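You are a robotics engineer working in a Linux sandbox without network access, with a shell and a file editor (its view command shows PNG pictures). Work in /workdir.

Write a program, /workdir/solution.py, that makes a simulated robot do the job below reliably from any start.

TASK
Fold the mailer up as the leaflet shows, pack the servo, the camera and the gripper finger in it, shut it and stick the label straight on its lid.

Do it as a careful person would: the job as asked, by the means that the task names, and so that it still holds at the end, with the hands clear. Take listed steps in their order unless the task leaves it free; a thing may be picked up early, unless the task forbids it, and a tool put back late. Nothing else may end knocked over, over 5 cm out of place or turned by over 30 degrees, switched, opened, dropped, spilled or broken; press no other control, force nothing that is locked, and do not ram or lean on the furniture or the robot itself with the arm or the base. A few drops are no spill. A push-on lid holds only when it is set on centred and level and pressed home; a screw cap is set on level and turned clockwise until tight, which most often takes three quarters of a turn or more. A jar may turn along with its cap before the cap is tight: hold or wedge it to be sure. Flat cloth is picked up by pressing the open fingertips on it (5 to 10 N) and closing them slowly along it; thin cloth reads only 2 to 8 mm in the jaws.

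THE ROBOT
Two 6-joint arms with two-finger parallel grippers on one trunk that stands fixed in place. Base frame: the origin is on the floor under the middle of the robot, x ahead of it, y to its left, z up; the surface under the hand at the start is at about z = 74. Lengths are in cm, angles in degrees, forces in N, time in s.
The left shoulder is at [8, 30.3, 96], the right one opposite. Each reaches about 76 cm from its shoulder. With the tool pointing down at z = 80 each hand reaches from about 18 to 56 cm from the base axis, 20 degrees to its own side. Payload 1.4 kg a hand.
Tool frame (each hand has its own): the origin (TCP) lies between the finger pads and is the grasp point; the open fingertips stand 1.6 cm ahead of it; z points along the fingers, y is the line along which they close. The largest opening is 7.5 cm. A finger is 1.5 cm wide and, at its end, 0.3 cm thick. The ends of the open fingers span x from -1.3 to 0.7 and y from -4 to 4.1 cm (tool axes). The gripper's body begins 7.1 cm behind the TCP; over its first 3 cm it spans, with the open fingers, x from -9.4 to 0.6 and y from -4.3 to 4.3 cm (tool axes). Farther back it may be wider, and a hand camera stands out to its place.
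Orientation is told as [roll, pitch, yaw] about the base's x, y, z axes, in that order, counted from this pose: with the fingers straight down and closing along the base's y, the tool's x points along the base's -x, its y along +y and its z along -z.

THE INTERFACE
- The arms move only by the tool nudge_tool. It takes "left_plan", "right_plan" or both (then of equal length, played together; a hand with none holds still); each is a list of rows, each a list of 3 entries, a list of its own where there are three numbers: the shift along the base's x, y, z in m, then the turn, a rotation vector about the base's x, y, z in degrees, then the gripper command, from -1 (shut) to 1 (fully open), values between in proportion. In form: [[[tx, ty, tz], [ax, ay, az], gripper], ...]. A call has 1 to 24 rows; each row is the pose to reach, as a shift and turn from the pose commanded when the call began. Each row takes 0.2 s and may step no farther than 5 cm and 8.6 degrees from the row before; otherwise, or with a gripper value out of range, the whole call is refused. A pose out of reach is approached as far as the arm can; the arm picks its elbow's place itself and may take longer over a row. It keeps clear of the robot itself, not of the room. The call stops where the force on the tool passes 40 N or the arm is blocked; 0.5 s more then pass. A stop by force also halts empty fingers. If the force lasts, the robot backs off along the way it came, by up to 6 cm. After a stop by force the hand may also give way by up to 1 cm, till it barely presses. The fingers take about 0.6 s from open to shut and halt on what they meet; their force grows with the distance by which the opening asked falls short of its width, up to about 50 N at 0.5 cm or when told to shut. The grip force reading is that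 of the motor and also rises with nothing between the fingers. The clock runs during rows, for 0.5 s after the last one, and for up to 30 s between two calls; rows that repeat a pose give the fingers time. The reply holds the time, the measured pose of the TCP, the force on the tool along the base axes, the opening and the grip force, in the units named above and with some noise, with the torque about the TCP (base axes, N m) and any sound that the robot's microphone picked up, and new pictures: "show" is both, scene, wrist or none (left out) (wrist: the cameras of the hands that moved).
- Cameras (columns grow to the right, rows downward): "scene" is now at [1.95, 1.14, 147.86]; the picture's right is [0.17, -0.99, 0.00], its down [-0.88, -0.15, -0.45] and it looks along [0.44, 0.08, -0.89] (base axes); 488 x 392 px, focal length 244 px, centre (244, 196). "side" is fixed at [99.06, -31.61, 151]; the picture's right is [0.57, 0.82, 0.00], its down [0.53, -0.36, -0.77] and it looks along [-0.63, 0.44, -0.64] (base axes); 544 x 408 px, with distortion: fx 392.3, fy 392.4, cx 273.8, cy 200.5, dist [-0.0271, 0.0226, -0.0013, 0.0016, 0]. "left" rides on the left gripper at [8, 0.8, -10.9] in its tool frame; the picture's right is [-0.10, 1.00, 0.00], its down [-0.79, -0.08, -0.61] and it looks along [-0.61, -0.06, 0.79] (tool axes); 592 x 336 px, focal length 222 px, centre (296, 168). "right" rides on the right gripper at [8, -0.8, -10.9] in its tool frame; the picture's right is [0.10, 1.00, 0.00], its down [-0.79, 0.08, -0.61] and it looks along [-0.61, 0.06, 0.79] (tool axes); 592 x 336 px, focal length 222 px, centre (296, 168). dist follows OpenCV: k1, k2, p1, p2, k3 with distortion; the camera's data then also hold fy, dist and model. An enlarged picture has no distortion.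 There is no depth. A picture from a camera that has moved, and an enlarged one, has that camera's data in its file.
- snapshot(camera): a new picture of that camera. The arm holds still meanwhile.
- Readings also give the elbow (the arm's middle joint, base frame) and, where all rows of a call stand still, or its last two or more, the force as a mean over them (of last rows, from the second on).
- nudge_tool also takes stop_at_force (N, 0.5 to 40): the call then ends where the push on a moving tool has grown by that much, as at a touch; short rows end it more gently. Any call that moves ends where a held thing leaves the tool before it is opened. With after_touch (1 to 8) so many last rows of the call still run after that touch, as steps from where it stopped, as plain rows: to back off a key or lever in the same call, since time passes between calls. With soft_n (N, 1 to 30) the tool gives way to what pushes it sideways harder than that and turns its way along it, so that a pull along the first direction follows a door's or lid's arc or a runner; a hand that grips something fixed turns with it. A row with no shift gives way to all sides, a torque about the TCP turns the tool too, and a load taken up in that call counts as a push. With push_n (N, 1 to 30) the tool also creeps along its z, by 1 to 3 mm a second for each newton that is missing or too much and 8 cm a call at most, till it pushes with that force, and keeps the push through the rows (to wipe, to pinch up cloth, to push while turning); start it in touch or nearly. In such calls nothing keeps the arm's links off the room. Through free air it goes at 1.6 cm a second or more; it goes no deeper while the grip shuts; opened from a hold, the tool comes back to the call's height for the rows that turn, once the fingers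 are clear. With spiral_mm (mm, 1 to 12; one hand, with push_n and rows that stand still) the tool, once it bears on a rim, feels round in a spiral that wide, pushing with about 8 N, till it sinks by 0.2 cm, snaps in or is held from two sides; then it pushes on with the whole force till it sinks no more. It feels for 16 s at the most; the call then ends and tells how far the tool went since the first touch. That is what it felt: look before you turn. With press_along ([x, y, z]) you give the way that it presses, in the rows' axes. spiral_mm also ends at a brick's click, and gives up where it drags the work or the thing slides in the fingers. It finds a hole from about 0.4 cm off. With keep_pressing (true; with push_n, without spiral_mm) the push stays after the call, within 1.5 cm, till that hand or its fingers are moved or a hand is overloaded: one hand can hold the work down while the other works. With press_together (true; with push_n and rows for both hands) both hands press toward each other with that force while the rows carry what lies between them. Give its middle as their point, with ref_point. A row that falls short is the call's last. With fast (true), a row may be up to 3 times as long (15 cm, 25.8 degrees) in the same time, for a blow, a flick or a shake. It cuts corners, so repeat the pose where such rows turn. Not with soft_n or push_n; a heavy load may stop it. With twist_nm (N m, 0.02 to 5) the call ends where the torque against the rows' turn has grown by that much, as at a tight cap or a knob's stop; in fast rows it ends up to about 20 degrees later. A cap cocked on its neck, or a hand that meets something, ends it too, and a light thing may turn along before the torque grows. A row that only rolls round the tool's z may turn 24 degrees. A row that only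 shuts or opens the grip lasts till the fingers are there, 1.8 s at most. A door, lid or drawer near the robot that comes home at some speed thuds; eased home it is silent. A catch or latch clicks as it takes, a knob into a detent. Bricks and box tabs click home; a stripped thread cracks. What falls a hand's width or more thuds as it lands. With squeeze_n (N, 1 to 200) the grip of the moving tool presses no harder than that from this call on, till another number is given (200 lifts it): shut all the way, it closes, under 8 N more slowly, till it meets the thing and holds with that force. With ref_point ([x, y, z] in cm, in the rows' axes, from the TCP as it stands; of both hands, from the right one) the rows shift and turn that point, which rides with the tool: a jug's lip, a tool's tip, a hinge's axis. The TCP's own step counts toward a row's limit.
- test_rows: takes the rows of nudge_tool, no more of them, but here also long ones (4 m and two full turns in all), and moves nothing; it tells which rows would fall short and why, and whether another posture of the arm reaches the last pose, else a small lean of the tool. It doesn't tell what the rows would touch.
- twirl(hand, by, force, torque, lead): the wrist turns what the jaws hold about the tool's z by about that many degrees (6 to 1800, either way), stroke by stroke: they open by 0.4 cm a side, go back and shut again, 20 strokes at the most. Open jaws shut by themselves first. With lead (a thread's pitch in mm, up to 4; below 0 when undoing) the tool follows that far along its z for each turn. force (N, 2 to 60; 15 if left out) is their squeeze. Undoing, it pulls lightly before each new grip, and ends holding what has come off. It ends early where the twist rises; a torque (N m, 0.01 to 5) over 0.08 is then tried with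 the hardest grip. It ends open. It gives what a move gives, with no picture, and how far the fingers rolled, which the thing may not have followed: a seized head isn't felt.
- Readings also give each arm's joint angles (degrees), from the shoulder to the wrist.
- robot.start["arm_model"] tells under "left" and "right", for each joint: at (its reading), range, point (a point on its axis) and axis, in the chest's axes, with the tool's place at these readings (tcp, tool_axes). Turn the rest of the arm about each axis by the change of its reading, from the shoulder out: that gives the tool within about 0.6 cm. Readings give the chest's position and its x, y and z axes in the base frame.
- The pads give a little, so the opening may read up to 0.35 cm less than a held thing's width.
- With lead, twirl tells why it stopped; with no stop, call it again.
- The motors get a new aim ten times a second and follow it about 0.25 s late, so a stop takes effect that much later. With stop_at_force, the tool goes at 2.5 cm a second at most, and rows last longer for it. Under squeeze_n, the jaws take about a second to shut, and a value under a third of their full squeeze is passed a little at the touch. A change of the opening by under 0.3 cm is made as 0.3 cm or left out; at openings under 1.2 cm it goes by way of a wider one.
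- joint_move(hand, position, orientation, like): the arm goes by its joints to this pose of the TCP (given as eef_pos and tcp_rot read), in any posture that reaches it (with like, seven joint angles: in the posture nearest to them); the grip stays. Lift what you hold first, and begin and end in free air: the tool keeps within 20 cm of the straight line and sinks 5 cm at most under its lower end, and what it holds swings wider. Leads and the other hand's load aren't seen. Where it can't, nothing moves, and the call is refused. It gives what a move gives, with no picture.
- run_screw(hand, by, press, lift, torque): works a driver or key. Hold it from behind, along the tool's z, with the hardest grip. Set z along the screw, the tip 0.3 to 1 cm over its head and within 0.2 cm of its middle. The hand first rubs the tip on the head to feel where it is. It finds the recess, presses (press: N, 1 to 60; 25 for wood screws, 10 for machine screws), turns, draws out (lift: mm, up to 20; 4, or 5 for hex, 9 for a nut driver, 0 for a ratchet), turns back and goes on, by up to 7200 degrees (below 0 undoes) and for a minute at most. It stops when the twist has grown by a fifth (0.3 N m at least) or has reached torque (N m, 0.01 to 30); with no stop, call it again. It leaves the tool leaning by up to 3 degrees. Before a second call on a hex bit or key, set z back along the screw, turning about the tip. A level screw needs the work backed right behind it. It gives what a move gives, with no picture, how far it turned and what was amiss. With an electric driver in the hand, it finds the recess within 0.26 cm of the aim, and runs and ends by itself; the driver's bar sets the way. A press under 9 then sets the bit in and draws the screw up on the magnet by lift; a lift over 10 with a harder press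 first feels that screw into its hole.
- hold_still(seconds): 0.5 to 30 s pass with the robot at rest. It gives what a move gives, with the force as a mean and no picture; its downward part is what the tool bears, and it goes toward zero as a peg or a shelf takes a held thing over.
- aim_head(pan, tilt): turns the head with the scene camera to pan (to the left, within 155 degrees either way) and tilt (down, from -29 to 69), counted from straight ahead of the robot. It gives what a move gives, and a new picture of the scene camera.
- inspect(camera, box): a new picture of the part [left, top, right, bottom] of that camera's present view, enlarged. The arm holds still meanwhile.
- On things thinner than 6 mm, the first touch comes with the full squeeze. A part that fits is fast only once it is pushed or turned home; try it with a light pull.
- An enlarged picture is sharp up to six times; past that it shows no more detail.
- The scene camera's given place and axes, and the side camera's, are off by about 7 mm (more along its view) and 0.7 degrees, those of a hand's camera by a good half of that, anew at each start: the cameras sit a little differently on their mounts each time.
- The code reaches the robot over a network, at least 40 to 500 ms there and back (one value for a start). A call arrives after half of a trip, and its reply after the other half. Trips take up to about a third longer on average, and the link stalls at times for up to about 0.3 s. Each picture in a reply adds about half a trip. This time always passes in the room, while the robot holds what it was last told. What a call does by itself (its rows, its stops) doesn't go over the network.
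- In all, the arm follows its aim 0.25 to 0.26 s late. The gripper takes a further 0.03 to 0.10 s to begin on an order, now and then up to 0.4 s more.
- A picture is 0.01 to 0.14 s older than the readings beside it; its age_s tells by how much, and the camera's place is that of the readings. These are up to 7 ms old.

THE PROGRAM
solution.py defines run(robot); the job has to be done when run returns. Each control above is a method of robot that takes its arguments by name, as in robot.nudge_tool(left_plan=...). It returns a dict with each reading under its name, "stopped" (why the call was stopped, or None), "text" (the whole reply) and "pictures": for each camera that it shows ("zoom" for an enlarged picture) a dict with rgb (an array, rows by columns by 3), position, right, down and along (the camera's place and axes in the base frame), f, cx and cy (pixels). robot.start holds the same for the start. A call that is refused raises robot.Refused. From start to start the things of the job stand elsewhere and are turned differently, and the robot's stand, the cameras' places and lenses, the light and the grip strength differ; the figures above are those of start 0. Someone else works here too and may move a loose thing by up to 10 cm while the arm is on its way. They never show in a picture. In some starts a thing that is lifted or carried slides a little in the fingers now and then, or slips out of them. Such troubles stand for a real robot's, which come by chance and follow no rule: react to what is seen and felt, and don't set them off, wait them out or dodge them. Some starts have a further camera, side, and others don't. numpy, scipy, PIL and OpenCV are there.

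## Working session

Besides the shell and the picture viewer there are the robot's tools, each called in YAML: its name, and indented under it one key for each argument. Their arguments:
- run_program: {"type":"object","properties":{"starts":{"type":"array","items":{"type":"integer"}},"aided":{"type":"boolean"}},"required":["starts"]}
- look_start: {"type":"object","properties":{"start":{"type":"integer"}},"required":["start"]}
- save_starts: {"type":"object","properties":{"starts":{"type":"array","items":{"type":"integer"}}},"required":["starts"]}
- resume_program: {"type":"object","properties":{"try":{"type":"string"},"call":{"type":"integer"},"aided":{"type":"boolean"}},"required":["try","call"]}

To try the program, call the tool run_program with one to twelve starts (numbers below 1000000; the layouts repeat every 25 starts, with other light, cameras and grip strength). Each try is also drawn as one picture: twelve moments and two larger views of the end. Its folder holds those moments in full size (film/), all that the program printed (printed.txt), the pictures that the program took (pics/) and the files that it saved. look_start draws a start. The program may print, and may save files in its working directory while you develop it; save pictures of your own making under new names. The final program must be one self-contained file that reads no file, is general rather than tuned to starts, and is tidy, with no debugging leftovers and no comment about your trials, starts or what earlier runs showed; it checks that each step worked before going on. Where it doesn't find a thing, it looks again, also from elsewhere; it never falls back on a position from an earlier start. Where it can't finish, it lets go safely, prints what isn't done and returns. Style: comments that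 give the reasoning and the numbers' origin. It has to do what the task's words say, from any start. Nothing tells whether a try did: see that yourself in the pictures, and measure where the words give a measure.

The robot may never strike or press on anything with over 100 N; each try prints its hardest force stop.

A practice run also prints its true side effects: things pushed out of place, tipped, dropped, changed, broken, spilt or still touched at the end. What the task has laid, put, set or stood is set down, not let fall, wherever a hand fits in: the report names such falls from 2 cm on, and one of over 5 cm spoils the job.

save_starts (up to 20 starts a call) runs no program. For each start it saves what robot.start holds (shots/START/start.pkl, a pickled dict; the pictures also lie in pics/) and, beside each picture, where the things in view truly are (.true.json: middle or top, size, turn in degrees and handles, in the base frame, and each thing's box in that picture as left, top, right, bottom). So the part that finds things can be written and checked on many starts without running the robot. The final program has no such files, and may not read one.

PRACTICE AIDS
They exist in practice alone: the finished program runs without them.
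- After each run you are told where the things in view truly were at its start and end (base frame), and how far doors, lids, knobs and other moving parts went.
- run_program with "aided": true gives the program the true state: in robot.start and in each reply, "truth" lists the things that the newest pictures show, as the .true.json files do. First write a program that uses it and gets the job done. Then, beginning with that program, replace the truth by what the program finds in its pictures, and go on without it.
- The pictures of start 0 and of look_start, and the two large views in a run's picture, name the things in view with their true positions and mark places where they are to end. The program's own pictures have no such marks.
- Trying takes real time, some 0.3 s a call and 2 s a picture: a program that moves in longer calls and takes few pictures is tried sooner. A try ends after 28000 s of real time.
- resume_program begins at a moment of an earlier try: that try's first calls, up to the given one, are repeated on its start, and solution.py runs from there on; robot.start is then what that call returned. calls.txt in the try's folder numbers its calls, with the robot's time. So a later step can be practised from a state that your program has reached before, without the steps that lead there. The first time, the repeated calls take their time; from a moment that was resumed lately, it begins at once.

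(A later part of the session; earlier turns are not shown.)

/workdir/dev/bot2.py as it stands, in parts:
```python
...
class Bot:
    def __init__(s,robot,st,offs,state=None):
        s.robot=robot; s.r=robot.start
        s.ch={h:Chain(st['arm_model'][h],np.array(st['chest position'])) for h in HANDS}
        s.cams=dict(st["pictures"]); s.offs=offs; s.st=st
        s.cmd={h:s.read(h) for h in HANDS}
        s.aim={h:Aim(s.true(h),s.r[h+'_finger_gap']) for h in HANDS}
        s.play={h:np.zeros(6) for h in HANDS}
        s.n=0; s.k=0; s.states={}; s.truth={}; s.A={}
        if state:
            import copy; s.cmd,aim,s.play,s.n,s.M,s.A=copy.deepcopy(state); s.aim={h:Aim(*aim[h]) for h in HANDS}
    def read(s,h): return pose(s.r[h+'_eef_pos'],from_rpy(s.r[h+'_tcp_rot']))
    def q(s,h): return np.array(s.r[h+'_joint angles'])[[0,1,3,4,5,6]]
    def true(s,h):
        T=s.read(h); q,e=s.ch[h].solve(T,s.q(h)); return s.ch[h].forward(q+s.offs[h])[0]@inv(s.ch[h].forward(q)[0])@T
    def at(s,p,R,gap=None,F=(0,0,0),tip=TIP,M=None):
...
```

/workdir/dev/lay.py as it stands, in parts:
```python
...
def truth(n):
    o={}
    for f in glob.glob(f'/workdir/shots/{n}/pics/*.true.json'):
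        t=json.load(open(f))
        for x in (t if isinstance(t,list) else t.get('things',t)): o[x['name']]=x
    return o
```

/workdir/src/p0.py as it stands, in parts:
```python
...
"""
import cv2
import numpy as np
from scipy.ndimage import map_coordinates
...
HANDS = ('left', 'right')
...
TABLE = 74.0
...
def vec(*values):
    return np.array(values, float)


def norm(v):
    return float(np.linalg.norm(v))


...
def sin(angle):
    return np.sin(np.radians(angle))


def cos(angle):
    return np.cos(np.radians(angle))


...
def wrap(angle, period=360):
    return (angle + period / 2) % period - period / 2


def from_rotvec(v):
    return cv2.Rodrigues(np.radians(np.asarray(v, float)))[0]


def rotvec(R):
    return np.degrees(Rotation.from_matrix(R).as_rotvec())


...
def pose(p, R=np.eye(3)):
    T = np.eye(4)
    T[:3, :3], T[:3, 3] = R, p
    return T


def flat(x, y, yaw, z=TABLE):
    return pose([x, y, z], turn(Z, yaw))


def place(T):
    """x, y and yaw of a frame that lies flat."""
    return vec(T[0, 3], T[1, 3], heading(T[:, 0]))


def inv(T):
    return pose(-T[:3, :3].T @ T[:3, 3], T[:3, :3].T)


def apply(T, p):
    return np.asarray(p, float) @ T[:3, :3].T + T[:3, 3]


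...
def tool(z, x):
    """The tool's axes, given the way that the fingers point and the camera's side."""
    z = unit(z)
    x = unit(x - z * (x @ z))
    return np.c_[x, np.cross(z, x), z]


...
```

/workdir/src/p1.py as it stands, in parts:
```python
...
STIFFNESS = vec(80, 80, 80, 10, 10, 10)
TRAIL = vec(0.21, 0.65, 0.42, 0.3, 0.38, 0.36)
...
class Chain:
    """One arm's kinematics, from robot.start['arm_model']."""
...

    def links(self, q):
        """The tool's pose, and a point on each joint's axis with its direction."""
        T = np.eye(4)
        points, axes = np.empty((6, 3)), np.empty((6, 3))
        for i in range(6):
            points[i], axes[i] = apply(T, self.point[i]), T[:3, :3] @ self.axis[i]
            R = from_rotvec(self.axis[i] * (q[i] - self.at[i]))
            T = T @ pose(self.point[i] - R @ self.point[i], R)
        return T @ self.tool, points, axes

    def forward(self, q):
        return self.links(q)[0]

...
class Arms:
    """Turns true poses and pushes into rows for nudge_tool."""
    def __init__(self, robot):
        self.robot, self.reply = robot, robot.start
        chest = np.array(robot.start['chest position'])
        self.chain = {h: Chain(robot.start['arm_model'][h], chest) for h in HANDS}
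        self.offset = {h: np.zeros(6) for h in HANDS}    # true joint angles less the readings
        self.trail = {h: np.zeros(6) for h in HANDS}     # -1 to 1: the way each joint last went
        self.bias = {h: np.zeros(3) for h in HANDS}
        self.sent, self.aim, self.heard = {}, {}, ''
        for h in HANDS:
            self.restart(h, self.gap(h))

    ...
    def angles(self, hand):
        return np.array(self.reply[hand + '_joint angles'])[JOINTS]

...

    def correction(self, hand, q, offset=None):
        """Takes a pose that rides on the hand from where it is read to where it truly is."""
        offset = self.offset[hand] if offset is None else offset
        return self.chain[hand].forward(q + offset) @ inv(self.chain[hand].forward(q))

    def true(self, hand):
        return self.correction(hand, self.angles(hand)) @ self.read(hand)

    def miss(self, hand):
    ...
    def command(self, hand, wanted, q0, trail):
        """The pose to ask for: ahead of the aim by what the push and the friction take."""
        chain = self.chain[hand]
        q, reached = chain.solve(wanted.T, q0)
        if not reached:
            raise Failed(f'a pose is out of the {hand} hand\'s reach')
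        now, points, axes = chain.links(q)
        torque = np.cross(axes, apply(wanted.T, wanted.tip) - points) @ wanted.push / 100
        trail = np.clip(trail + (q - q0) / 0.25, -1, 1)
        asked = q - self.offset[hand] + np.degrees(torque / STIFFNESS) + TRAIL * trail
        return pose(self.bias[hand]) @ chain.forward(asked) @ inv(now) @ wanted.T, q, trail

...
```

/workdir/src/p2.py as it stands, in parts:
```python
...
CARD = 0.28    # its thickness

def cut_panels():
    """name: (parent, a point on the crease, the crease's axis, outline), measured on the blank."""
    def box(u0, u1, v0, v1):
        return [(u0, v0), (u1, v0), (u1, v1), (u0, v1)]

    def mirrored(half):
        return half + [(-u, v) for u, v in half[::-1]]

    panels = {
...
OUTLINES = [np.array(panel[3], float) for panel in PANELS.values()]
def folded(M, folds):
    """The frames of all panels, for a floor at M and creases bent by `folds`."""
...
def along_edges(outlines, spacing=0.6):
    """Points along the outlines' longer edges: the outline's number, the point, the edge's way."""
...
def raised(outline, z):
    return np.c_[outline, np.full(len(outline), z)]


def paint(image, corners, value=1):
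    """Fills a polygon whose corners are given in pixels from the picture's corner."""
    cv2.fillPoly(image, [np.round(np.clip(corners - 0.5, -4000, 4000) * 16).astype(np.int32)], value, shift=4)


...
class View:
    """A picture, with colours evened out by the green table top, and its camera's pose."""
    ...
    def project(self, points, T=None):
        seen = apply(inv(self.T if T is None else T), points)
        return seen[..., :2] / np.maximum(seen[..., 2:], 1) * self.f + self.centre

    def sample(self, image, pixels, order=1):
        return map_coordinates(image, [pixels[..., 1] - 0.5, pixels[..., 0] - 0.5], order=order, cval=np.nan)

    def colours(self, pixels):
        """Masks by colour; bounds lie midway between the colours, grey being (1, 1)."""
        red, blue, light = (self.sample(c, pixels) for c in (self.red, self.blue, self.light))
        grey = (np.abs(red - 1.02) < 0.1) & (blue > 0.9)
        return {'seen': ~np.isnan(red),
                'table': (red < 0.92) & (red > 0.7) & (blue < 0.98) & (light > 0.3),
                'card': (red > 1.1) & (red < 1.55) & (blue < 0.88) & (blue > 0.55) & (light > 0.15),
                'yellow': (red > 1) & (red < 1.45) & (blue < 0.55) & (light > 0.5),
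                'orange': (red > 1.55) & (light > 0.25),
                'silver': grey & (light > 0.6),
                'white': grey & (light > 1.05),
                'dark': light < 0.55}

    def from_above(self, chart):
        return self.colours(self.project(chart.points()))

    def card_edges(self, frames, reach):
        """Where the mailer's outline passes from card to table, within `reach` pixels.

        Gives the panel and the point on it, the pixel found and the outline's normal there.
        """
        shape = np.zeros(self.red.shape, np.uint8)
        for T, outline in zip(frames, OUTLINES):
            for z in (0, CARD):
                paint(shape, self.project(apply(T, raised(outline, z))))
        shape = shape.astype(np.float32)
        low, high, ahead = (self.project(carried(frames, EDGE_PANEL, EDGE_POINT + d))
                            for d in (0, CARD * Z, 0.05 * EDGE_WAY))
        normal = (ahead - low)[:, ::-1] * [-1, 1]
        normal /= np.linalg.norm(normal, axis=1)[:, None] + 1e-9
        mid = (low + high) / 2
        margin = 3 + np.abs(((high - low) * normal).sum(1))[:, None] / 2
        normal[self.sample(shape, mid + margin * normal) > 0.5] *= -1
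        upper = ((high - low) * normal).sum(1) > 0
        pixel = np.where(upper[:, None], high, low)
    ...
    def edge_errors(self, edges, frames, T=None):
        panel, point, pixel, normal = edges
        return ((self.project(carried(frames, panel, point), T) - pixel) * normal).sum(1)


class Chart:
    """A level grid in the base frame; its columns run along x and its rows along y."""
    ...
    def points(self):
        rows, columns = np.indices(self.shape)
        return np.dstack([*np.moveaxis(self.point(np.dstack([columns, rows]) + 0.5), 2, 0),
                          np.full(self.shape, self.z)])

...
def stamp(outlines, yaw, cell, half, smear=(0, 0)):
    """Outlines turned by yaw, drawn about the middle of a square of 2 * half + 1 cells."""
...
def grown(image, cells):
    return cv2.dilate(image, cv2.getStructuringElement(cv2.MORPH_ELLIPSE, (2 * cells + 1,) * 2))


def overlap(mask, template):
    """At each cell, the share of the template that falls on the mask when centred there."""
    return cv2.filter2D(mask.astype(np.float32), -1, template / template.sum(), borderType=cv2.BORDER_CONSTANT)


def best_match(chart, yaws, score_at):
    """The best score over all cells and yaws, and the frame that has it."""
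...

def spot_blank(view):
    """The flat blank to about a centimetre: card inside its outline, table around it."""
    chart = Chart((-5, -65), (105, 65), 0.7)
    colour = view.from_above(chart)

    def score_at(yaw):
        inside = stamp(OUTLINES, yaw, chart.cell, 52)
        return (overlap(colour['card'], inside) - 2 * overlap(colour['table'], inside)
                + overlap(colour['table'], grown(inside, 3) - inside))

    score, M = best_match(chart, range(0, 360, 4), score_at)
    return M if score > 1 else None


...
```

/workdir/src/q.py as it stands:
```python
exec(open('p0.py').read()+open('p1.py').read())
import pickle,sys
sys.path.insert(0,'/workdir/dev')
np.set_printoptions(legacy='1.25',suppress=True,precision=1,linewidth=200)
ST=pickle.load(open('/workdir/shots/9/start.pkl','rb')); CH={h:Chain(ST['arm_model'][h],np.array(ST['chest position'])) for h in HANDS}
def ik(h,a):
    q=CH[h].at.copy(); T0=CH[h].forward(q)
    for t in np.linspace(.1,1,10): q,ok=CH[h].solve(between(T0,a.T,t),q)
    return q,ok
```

View /workdir/dev/t.png

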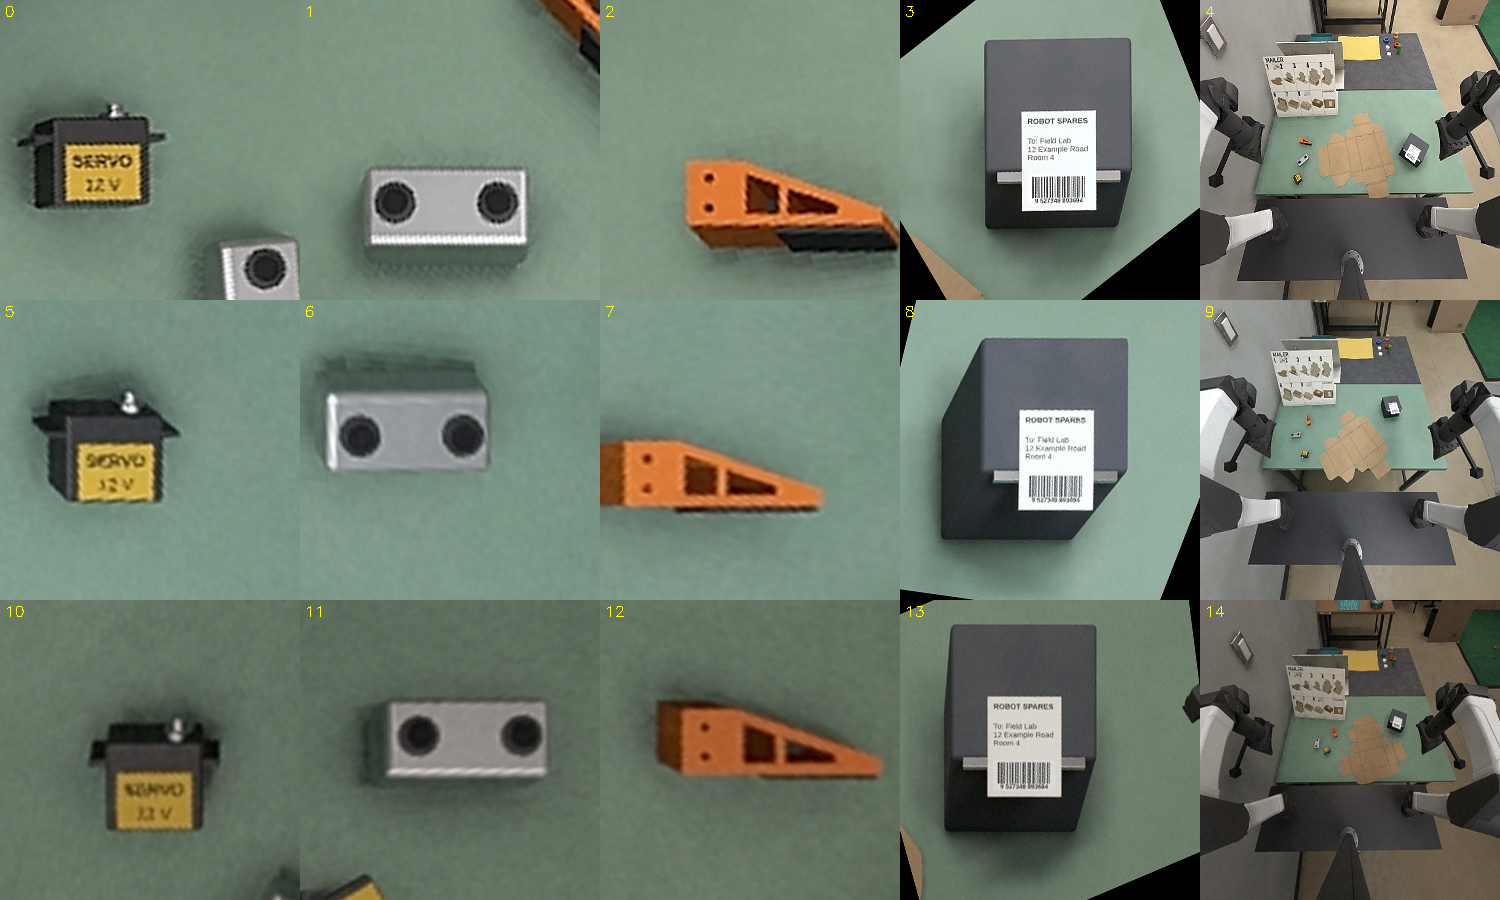

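```bash
cd /workdir/src; python3 - <<'E'
import re
s=open('p1.py').read()
s=s.replace('''    def links(self, q):''','''    def bent(self, offset, base):
        """The same arm with `offset` added to its joints' readings and its foot moved by `base`."""
        chain = copy.copy(self)
        chain.at, chain.tool = self.at - offset, base @ self.tool
        chain.point, chain.axis = apply(base, self.point), self.axis @ base[:3, :3].T
        return chain

    def links(self, q):''')
s=s.replace('''        self.chain = {h: Chain(robot.start['arm_model'][h], chest) for h in HANDS}
        self.offset = {h: np.zeros(6) for h in HANDS}    # true joint angles less the readings
        self.trail = {h: np.zeros(6) for h in HANDS}     # -1 to 1: the way each joint last went
''','''        self.model = {h: Chain(robot.start['arm_model'][h], chest) for h in HANDS}
        self.chain = dict(self.model)                   # the arms as they truly are
        self.trail = {h: np.zeros(6) for h in HANDS}    # -1 to 1: the way each joint last went
''')
s=s.replace('''    def correction(self, hand, q, offset=None):
        """Takes a pose that rides on the hand from where it is read to where it truly is."""
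        offset = self.offset[hand] if offset is None else offset
        return self.chain[hand].forward(q + offset) @ inv(self.chain[hand].forward(q))

    def true(self, hand):
        return self.correction(hand, self.angles(hand)) @ self.read(hand)
''','''    def correction(self, hand):
        """Takes a pose that rides on the hand from where it is read to where it truly is."""
        q = self.angles(hand)
        return self.chain[hand].forward(q) @ inv(self.model[hand].forward(q))

    def true(self, hand):
        return self.correction(hand) @ self.read(hand)
''')
s=s.replace('''        asked = q - self.offset[hand] + np.degrees(torque / STIFFNESS) + TRAIL * trail
        return pose(self.bias[hand]) @ chain.forward(asked) @ inv(now) @ wanted.T, q, trail''','''        asked = self.model[hand].forward(q + np.degrees(torque / STIFFNESS) + TRAIL * trail)
        return pose(self.bias[hand]) @ asked @ inv(now) @ wanted.T, q, trail''')
open('p1.py','w').write(s)
s=open('p0.py').read()
s=s.replace('import cv2\n','import copy\nimport itertools\n\nimport cv2\n')
open('p0.py','w').write(s)

s=open('p2.py').read()
s=s[:s.index('def spot_blank(view):')]
s=s.replace('''    def box(u0, u1, v0, v1):
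        return [(u0, v0), (u1, v0), (u1, v1), (u0, v1)]

''','').replace('''def cut_panels():''','''def box(u0, u1, v0, v1):
    return [(u0, v0), (u1, v0), (u1, v1), (u0, v1)]


def cut_panels():''')
s=s.replace('''    def sample(self,''','''    def on_level(self, pixels, z):
        """Where the rays through these pixels meet the level z."""
        rays = np.insert((pixels - self.centre) / self.f, 2, 1, axis=-1) @ self.T[:3, :3].T
        return self.T[:3, 3] + rays * (z - self.T[2, 3]) / np.minimum(rays[..., 2:], -0.05)

    def sample(self,''')
s=s.replace('''    def colours(self, pixels):
        """Masks by colour; bounds lie midway between the colours, grey being (1, 1)."""
        red, blue, light = (self.sample(c, pixels) for c in (self.red, self.blue, self.light))
''','''    def colours(self, pixels=None):
        """Masks by colour; bounds lie midway between the colours, grey being (1, 1)."""
        red, blue, light = (c if pixels is None else self.sample(c, pixels)
                            for c in (self.red, self.blue, self.light))
''')
s=s.replace('''        grey = (np.abs(red - 1.02) < 0.1) & (blue > 0.9)
''','''        grey = (red > 0.92) & (red < 1.12) & (blue > 0.9)
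''').replace("'table': (red < 0.92) & (red > 0.7) & (blue < 0.98) & (light > 0.3)","'table': (red < 0.92) & (red > 0.7) & (blue < 0.96) & (light > 0.4)")
s=s.replace('''    def card_edges(self, frames, reach):
        """Where the mailer's outline passes from card to table, within `reach` pixels.

        Gives the panel and the point on it, the pixel found and the outline's normal there.
        """
        shape = np.zeros(self.red.shape, np.uint8)
        for T, outline in zip(frames, OUTLINES):
            for z in (0, CARD):
                paint(shape, self.project(apply(T, raised(outline, z))))
        shape = shape.astype(np.float32)
''','''    def silhouette(self, frames):
        shape = np.zeros(self.red.shape, np.uint8)
        for T, outline in zip(frames, OUTLINES):
            for z in (0, CARD):
                paint(shape, self.project(apply(T, raised(outline, z))))
        return shape.astype(np.float32)

    def fingertip(self, guess):
        """The apex of a dark finger that rises from below within 16 pixels of the guess."""
        u, v = np.round(guess).astype(int) - 16
        window = self.light[v:v + 40, u:u + 33]
        behind, finger = np.median(window[:5]), np.percentile(window[-10:], 15)
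        if behind < 1.8 * finger:
            return None
        parts = cv2.connectedComponents((window < (behind + finger) / 2).astype(np.uint8))[1]
        rows, columns = np.nonzero(parts == np.bincount(parts[-1][parts[-1] > 0], minlength=2).argmax())
        top = rows.min()
        pointed = top >= 3 and (rows < top + 4).sum() <= 30
        return vec(u + columns[rows < top + 3].mean() + 0.5, v + top) if pointed else None

    def card_edges(self, frames, reach):
        """Where the mailer's outline passes from card to table, within `reach` pixels.

        Gives the panel and the point on it, the pixel found and the outline's normal there.
        """
        shape = self.silhouette(frames)
''')
s+='''def spot_mailer(view, M, folds, turns, reach):
    """The mailer to about a centimetre, within `reach` of M: card in its outline, table around it."""
    outlines = [(apply(inv(M), view.on_level(view.project(apply(T, raised(outline, CARD))), TABLE)))[:, :2]
                for T, outline in zip(folded(M, folds), OUTLINES)]
    chart = Chart(M[:2, 3] - reach - 35, M[:2, 3] + reach + 35, 0.7)
    colour = view.from_above(chart)
    too_far = np.abs(chart.points() - M[:3, 3])[..., :2].max(2) > reach

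    def score_at(yaw):
        inside = stamp(outlines, yaw, chart.cell, 60)
        return (overlap(colour['card'], inside) - 2 * overlap(colour['table'], inside)
                + overlap(colour['table'], grown(inside, 3) - inside) - too_far)

    return best_match(chart, place(M)[2] + np.array(turns), score_at)


def likeliest_folds(views, M, folds, loose):
    """Scans each loose crease (name: lowest, highest) for the angle whose outline fits best.

    Where card hides behind card several angles fit alike: then the expected one stays.
    """
    folds = dict(folds)
    weights = []
    for view in views:
        colour = view.colours()
        area = (norm(view.T[:3, 3] - M[:3, 3]) / view.f) ** 2    # of a pixel, in square cm
        weights.append(area * (colour['card'].astype(np.float32) - colour['table']))
    for name, (low, high) in loose.items():
        def score(angle):
            frames = folded(M, {**folds, name: angle})
            covered = sum((v.silhouette(frames) * w).sum() for v, w in zip(views, weights))
            return covered - 0.04 * abs(angle - folds.get(name, 0))

        folds[name] = max([folds.get(name, 0), *range(low, high + 1, 5)], key=score)
    return folds


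def fit_mailer(views, M, folds, loose=(), reaches=(12, 6, 3, 2.5)):
    """Fits the floor's place, and the creases named in `loose`, to the outline.

    Gives the frame, all creases and the number of outline points that agree to a pixel.
    """
    spread = vec(1.5, 1.5, 5, *[3] * len(loose))

    def state(x):
        bends = {name: folds.get(name, 0) + more for name, more in zip(loose, x[3:])}
        return flat(*(place(M) + x[:3])), {**folds, **bends}

    def errors(x):
        frames = folded(*state(x))
        return np.concatenate([v.edge_errors(e, frames) for v, e in zip(views, edges)] + [x / spread])

    x = np.zeros(len(spread))
    for reach in reaches:
        edges = [view.card_edges(folded(*state(x)), reach) for view in views]
        x = least_squares(errors, x, loss='cauchy', f_scale=max(0.6, reach / 4), x_scale=spread,
                          max_nfev=12).x
    return *state(x), int((np.abs(errors(x)[:-len(x)]) < 1).sum())


def nudged(x):
    return pose(x[:3], from_rotvec(x[3:]))


def fit_robot(models, scene, shots, M):
    """Fits the arms, the cameras' mounts and the blank to pictures of the flat blank.

    shots holds (hand, joint angles, tool pose as read, opening, view). The open fingertips
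    in these pictures tie each hand's camera to its tool. Gives the arms, the mounts, the
    blank and, for each picture, the number of outline points that agree.
    """
    # How far each may be off: six joints, the arm's foot and the camera, for each hand; then
    # the scene camera and the blank. These are the stated errors of readings and mounts.
    spread = vec(*([1.2, 1.2, 1.2, 2.5, 2.5, 4] + [0.7] * 3 + [0.4] * 9) * 2, *[0.7] * 6, 3, 3, 5, 0.05)
    views = [scene] + [shot[-1] for shot in shots]
    unbend = [inv(models[hand].forward(q)) for hand, q, *_ in shots]
    tips = []
    for hand, _, read, gap, view in shots:
        for s in (-1, 1):
            apex = apply(read, [0.51, s * (gap / 2 + 0.2), 1.49])    # the corner that the camera sees
            pixel = view.fingertip(view.project(apex, view.given))
            if pixel is not None:
                tips.append((hand, view, apex, pixel))

    def state(x):
        chain, mount = {}, {'scene': nudged(x[36:42])}
        for hand, y in zip(HANDS, x[:36].reshape(2, 18)):
            foot = pose(models[hand].point[0])
            chain[hand], mount[hand] = models[hand].bent(y[:6], foot @ nudged(y[6:12]) @ inv(foot)), nudged(y[12:])
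        tools = [chain[hand].forward(q) @ back for (hand, q, *_), back in zip(shots, unbend)]
        cameras = [scene.given @ mount['scene']]
        cameras += [fix @ view.given @ mount[hand] for fix, (hand, *_, view) in zip(tools, shots)]
        return chain, mount, flat(*(place(M) + x[42:45]), TABLE + x[45]), cameras, tools

    def errors(x):
        _, mount, blank, cameras, tools = state(x)
        frames = folded(blank, {})
        outline = [v.edge_errors(e, frames, T) for v, e, T in zip(views, edges, cameras)]
        fingers = [1.5 * (view.project(apex, view.given @ mount[hand]) - pixel) for hand, view, apex, pixel in tips]
        # The tool is read to within some millimetres.
        shifts = [apply(fix, shot[2][:3, 3]) - shot[2][:3, 3] for fix, shot in zip(tools, shots)]
        # A picture's points err together, so that the known spreads weigh as much as 9 of them.
        return outline + fingers + shifts + [3 * x / spread]

    x = np.zeros(len(spread))
    for reach in (36, 24, 12, 6, 3):
        blank, cameras = state(x)[2:4]
        for view, T in zip(views, cameras):
            view.T = T
        edges = [view.card_edges(folded(blank, {}), reach) for view in views]
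        x = least_squares(lambda y: np.concatenate(errors(y)), x, x_scale=spread, loss='soft_l1',
                          f_scale=max(0.7, reach / 6), max_nfev=8).x
    return *state(x)[:3], [int((np.abs(e) < 2).sum()) for e in errors(x)[:len(views)]]


# ---------------------------------------------------------------- the spares and the label

def disc(x, y, radius):
    return [(x + radius * cos(a), y + radius * sin(a)) for a in range(0, 360, 30)]


# Each spare lies 1.8 high, with x along its length. All is measured in pictures from above:
# its outline, its colours, the marks on its top, and the place and width at which to grip it.
SPARE_HEIGHT = 1.8
SPARES = {
    'servo': dict(outline=[box(-1.95, 1.95, -2.1, 1.2), box(-2.7, 2.7, 0.2, 0.5), box(0.7, 1.3, 1.2, 2)],
                  colours=('dark', 'yellow'), mark=('yellow', [box(-1.5, 1.5, -2, 0.3)]),
                  grip=(-0.9, -0.45), width=3.3),
    'camera': dict(outline=[box(-3.25, 3.25, -1.55, 1.55)],
                   colours=('silver',), mark=('dark', [disc(-2.05, 0, 0.7), disc(2.05, 0, 0.7)]),
                   grip=(0, 0), width=3.1),
    'gripper finger': dict(outline=[[(-4, -1.2), (4, -1.4), (4, -0.7), (-1.7, 1.45), (-4, 1.45)]],
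                           colours=('orange',), mark=('orange', [box(-3.9, -1.7, -1.1, 1.35)]),
                           grip=(-2.85, 0.1), width=2.65)}
LABEL_LEVEL = TABLE + 7.5
LABEL = box(-3, 3, -4, 4)             # its free end, at -y, overhangs the feeder
FEEDER = box(-6, 6, -1.7, 10.2)       # in the label's frame


def spot_spare(view, name, low, high):
    """A spare's frame and its score, from 0 to about 4: a coarse search, then a fine one."""
    spare = SPARES[name]
    yaws = range(0, 360, 12)
    for cell in (0.3, 0.1):
        chart = Chart(low, high, cell, TABLE + SPARE_HEIGHT)
        colour = view.from_above(chart)
        ground = colour['table'] | colour['card']
        own = np.any([colour[c] for c in spare['colours']], 0)
        # Seen from above at the level of its top, its sides stretch toward the camera.
        camera = view.T[:3, 3] - vec(*(np.add(low, high) / 2), TABLE)
        smear = camera[:2] / camera[2] * SPARE_HEIGHT

        def score_at(yaw):
            half = int(7.5 / cell)
            top, whole = (stamp(spare['outline'], yaw, cell, half, s) for s in ((0, 0), smear))
            return (overlap(own, top) + overlap(colour[spare['mark'][0]], stamp(spare['mark'][1], yaw, cell, half))
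                    - overlap(ground, whole) + 2 * overlap(ground, grown(whole, round(0.6 / cell)) - whole))

        score, frame = best_match(chart, yaws, score_at)
        low, high, yaws = frame[:2, 3] - 8, frame[:2, 3] + 8, place(frame)[2] + np.r_[-14:15:2, 166:195:2]
    return score, frame


def spot_label(view, low, high):
    """The label's frame on its feeder, to half a centimetre, and its score, from 0 to about 2."""
    chart = Chart(low, high, 0.4, LABEL_LEVEL)
    colour = view.from_above(chart)

    def score_at(yaw):
        label, feeder = (stamp([outline], yaw, chart.cell, 32) for outline in (LABEL, FEEDER))
        return overlap(colour['white'], label) + overlap(colour['dark'] | ~colour['white'] & ~colour['table']
                                                         & ~colour['card'] & colour['seen'], feeder * (1 - label))

    score, frame = best_match(chart, range(0, 360, 6), score_at)
    return score, pose([0, 0, LABEL_LEVEL - TABLE]) @ frame


def fit_label(view, frame, rise):
    """Fits a label's frame to its bright edge; its height may be off by about `rise`.

    Also gives the share of its edge that agrees to 1.5 pixels.
    """
    _, point, way = along_edges([np.array(LABEL, float)], 0.3)
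    spread = vec(1, 1, 8, rise)

    def state(x):
        return flat(*(place(frame) + x[:3]), frame[2, 3] + x[3])

    def errors(x):
        return np.r_[((view.project(apply(state(x), point)) - edge) * normal).sum(1)[clear], x / spread]

    x = np.zeros(4)
    bright = np.nan_to_num(view.light * np.minimum(view.blue, 1))
    for reach in (0.9, 0.5, 0.3):
        pixel, ahead, outside = (view.project(apply(state(x), point + d))
                                 for d in (0, 0.05 * way, reach * np.cross(way, Z)))
        normal = (ahead - pixel)[:, ::-1] * [-1, 1]
        normal /= np.linalg.norm(normal, axis=1)[:, None]
        steps = np.linspace(-1, 1, 41)
        line = pixel[:, None] + steps[:, None] * (outside - pixel)[:, None]
        profile = np.nan_to_num(view.sample(bright, line))
        fall = np.clip(profile[:, :-1] - profile[:, 1:], 0, None) ** 3
        clear = profile[:, :20].max(1) > 1.25 * profile[:, 20:].min(1)
        edge = ((line[:, 1:] + line[:, :-1]) / 2 * fall[..., None]).sum(1) / (fall.sum(1)[:, None] + 1e-12)
        x = least_squares(errors, x, loss='cauchy', f_scale=4 * reach, x_scale=spread).x
    return state(x), (np.abs(errors(x)[:-4]) < 1.5).sum() / len(point)
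'''
open('p2.py','w').write(s)
E
cat > t1.py <<'E'
exec(open('q.py').read()+open('p2.py').read()); from lay import truth
import glob,time
from vis import sheet
np.set_printoptions(precision=2)
class R: pass
for d in sorted(glob.glob('/workdir/runs/064*')):
    out,st=pickle.load(open(d+'/data.pkl','rb')); r=R(); r.start=st; A=Arms(r); T={t['name']:t for o in out for t in o[4]}
    t0=time.time(); s,M=spot_mailer(View(out[0][2]),flat(45,0,0),{},range(0,360,4),30); sc=View(out[1][2]); M,_,n=fit_mailer([sc],M,{})
    print(d[-7:],round(s,2),place(M),n,T['mailer']['centre'],T['mailer']['yaw'],round(time.time()-t0,1))
    shots=[(k,q[k][1],q[k][0],0,View(p)) for tag,k,p,q,_ in out if tag=='cal']
    View.fingertip=lambda s,g:None
    ch,mount,M,cnt=fit_robot(A.model,sc,shots,M)
    print(place(M),M[2,3],cnt,round(time.time()-t0,1)); print({h:A.model[h].at-ch[h].at for h in HANDS},{k:np.r_[m[:3,3],rotvec(m[:3,:3])] for k,m in mount.items()})
    P={o[0]:View(o[2]) for o in out}
    for v in P.values(): v.T=v.given@mount['scene']
    for k in SPARES:
      for w in ('items','park'):
        t0=time.time(); s,F=spot_spare(P[w],k,(15,-60),(70,62)); print('  ',k,w,round(s,2),place(F)-[*T[k]['centre'][:2],T[k]['yaw']],round(time.time()-t0,1))
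    s,F=spot_label(P['park'],(15,-65),(80,10)); e=lambda F:np.r_[place(F)-[*T['label']['centre'][:2],T['label']['yaw']],F[2,3]]
    print('   label',round(s,2),e(F),end=' '); F,n=fit_label(P['label'],F,0.05); print(e(F),n)
print()
for n in range(25):
    st=pickle.load(open(f'/workdir/shots/{n}/start.pkl','rb')); T=truth(n); v=View(st['pictures']['left']); o=''
    for k in SPARES:
        c=np.array(T[k]['centre']); px=v.project(c)
        if 30<px[0]<560 and 25<px[1]<310:
            s,F=spot_spare(v,k,c[:2]-14,c[:2]+14); e=place(F)-[*c[:2],T[k]['yaw']]; e[2]=wrap(e[2]); o+=f' {k[:3]} {s:.2f} {e.round(1)}'
    print(n,o)
E
python3 t1.py
```

```text
start13 1.66 [ 41.27 -11.37  11.62] 103 [42.4, -11.1, 74.1] 11.0 1.3
[ 42.51 -11.02  10.98] 74.00051632665104 [240, 178, 165, 157, 185, 160, 161, 189, 178, 158, 134] 6.0
{'left': array([-0.8 , -1.11,  2.33, -2.45, -1.06,  2.08]), 'right': array([-0.79, -1.36,  2.28,  1.31, -2.31,  2.81])} {'scene': array([-0.18, -0.05, -0.5 ,  0.93, -0.29,  0.42]), 'left': array([ 0.06, -0.06,  0.14, -0.17, -0.15, -0.24]), 'right': array([-0.1 ,  0.15, -0.38, -0.15,  0.12,  0.23])}
   servo items 3.54 [-0.2  0.  -1. ] 1.2
   servo park 3.0 [-0.1  0.  -1. ] 1.2
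   camera items 3.48 [ -0.   -0.1 180. ] 1.1
   camera park 3.12 [ -0.1  -0.2 182. ] 1.2
   gripper finger items 3.47 [-0.1 -0.1  2. ] 1.2
   gripper finger park 3.0 [-0.8 -0.5  0. ] 1.4
   label 1.76 [-0.1  0.3 -4.  81.5] [-0.09  0.32  0.03 81.79] 1.0
_start2 1.48 [47.09 -9.03 32.75] 140 [47.7, -8.1, 74.1] 33.0 1.4
[47.45 -8.51 32.98] 74.00013111952002 [182, 117, 76, 115, 130, 138, 125, 156, 148, 96, 63] 6.1
{'left': array([-0.17, -1.69,  3.01,  2.5 ,  1.19,  2.67]), 'right': array([-0.45, -1.39,  2.47, -0.85,  1.23, -1.49])} {'scene': array([-0.03,  0.25, -0.86,  0.21, -0.29,  0.01]), 'left': array([-0.18,  0.29,  0.78, -0.21, -0.18, -0.06]), 'right': array([-0.16,  0.07, -0.44,  0.04,  0.11,  0.11])}
   servo items 3.57 [-0.2 -0.6 -1. ] 1.2
   servo park 2.64 [ 0.  -0.6  3. ] 1.2
   camera items 3.38 [-0.2 -0.6  1. ] 1.2
   camera park 2.84 [-0.3 -0.6 -3. ] 1.2
   gripper finger items 3.43 [-0.2 -0.6  0. ] 1.2
   gripper finger park 2.57 [ 0.9 -0.8 -4. ] 1.2
   label 1.75 [-0.5 -0.5  4.  81.5] [-0.76 -0.24 -0.56 81.96] 1.0
_start8 1.68 [ 35.98 -17.09 -76.59] 81 [34.5, -18.1, 74.1] -77.0 1.4
[ 34.92 -17.96 -77.15] 74.00043371577962 [238, 137, 192, 102, 161, 141, 103, 142, 227, 138, 113] 7.5
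{'left': array([-0.85, -1.23,  1.08, -5.07, -2.15,  2.52]), 'right': array([-0.17, -0.57,  1.63, -0.05, -0.04, -3.42])} {'scene': array([ 0.07, -0.04, -1.74, -0.54,  0.55,  0.17]), 'left': array([-0.01,  0.13, -0.58, -0.08, -0.99, -0.2 ]), 'right': array([-0.06,  0.51, -0.15, -0.48, -0.07, -0.06])}
   servo items 3.33 [ 0.1  0.1 -2. ] 1.5
   servo park 2.08 [ 0.7  0.2 10. ] 1.6
   camera items 3.42 [ 0.1 -0.   0. ] 1.6
   camera park 2.77 [0. 0. 0.] 1.3
   gripper finger items 3.37 [-0.2 -0.  -1. ] 1.2
   gripper finger park 2.43 [0.5 1.  3. ] 1.2
   label 1.76 [ 0.3  0.4 -1.  81.5] [-0.07  0.53 -0.33 82.17] 1.0

0  ser 3.00 [-0.9  1.   1. ] cam 3.13 [  -0.6    0.1 -173. ] gri 3.38 [-1.5  0.1  6. ]
1  ser 1.76 [ 1.4 -1.   1. ] cam 3.41 [ 1.4 -0.2  0. ] gri 3.44 [ 1.4 -0.2  2. ]
2  ser 3.54 [ 1.  -1.2 -3. ] cam 3.00 [ 1.6 -1.6 -1. ] gri 1.44 [-9.8  6.8 74. ]
3  ser 3.32 [ 1.  -0.8 -3. ] cam 3.36 [ 0.8 -0.6 -1. ] gri 3.46 [ 0.8 -0.6 -1. ]
4  ser 3.53 [-1.5 -0.9  3. ] cam 3.19 [-0.7  0.   1. ] gri 3.33 [-0.6 -0.4  5. ]
5  ser 2.03 [ -5.7  -0.6 -35. ] cam 2.80 [   0.    -0.5 -178. ] gri 3.20 [-0.2 -0.8  0. ]
6  ser 2.02 [-1.3  1.4  0. ] cam 2.27 [-2.7  0.9  9. ] gri 3.41 [-1.5  1.2 -2. ]
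7  ser 2.56 [-1.3  1.3  7. ] cam 2.15 [ -9.7   1.  -75. ] gri 1.22 [ -9.1  -5.  164. ]
8  ser 3.14 [  0.3   3.3 -10. ] cam 3.40 [  0.9   3.  174. ] gri 3.26 [-0.9  2.7 -3. ]
9  gri 3.45 [-1.1 -0.3  2. ]
10  ser 3.44 [ 2.6  0.8 -1. ] cam 3.40 [  1.5   1.1 178. ] gri 2.43 [  2.2   3.9 -18. ]
11  ser 3.22 [ -0.3  -2.  -15. ] cam 3.11 [ 0.1 -2.1  1. ]
12  ser 1.74 [  1.8 -15.3   3. ] cam 1.51 [17.1 -1.  27. ] gri 2.19 [   0.     1.1 -165. ]
13  cam 3.30 [  0.3   0.6 176. ] gri 2.62 [-0.2 -1.9  2. ]
14  ser 2.24 [  1.   -1.2 -15. ] gri 3.20 [ 0.8 -0.8 -2. ]
15  ser 2.12 [ 11.7  -3.1 -45. ] cam 2.50 [-4.  -0.3  0. ] gri 2.55 [ -3.5  -4.7 -88. ]
16  ser 3.40 [ 0.1 -2.8  4. ] cam 2.99 [ 0.9 -2.2  1. ] gri 2.49 [ -3.4  -1.9 -86. ]
17  ser 2.87 [0.1 1.1 1. ] cam 2.53 [-0.8 -0.1 -5. ] gri 3.43 [ 0.6  0.1 -2. ]
18  ser 3.07 [0.2 0.3 8. ] cam 3.39 [  -0.3   -0.5 -177. ] gri 3.33 [-0.4 -0.1  6. ]
19  ser 2.04 [-11.6   0.1 104. ] cam 3.19 [  -0.1   -0.4 -179. ] gri 1.55 [ -0.9  -2.7 120. ]
20  ser 3.13 [ 2.8 -0.4 -8. ] cam 3.46 [   1.5   -1.1 -179. ] gri 3.45 [ 1.7 -0.9  2. ]
21  ser 1.61 [ 3. -8. -8.] cam 2.13 [-3.   5.7 48. ] gri 3.38 [ 2.1 -0.5  8. ]
22  ser 2.73 [-1.3  0.1 -4. ] cam 3.40 [-0.6 -0.5 -1. ] gri 2.30 [ -1.9  -1.4 159. ]
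23  cam 3.55 [ 0.7  1.4 -2. ] gri 3.51 [1.4 2.  1. ]
24  ser 1.58 [ -9.2   0.  -62. ] cam 3.19 [-0.8 -0.5  1. ] gri 3.23 [-1.9  0.4  2. ]
```

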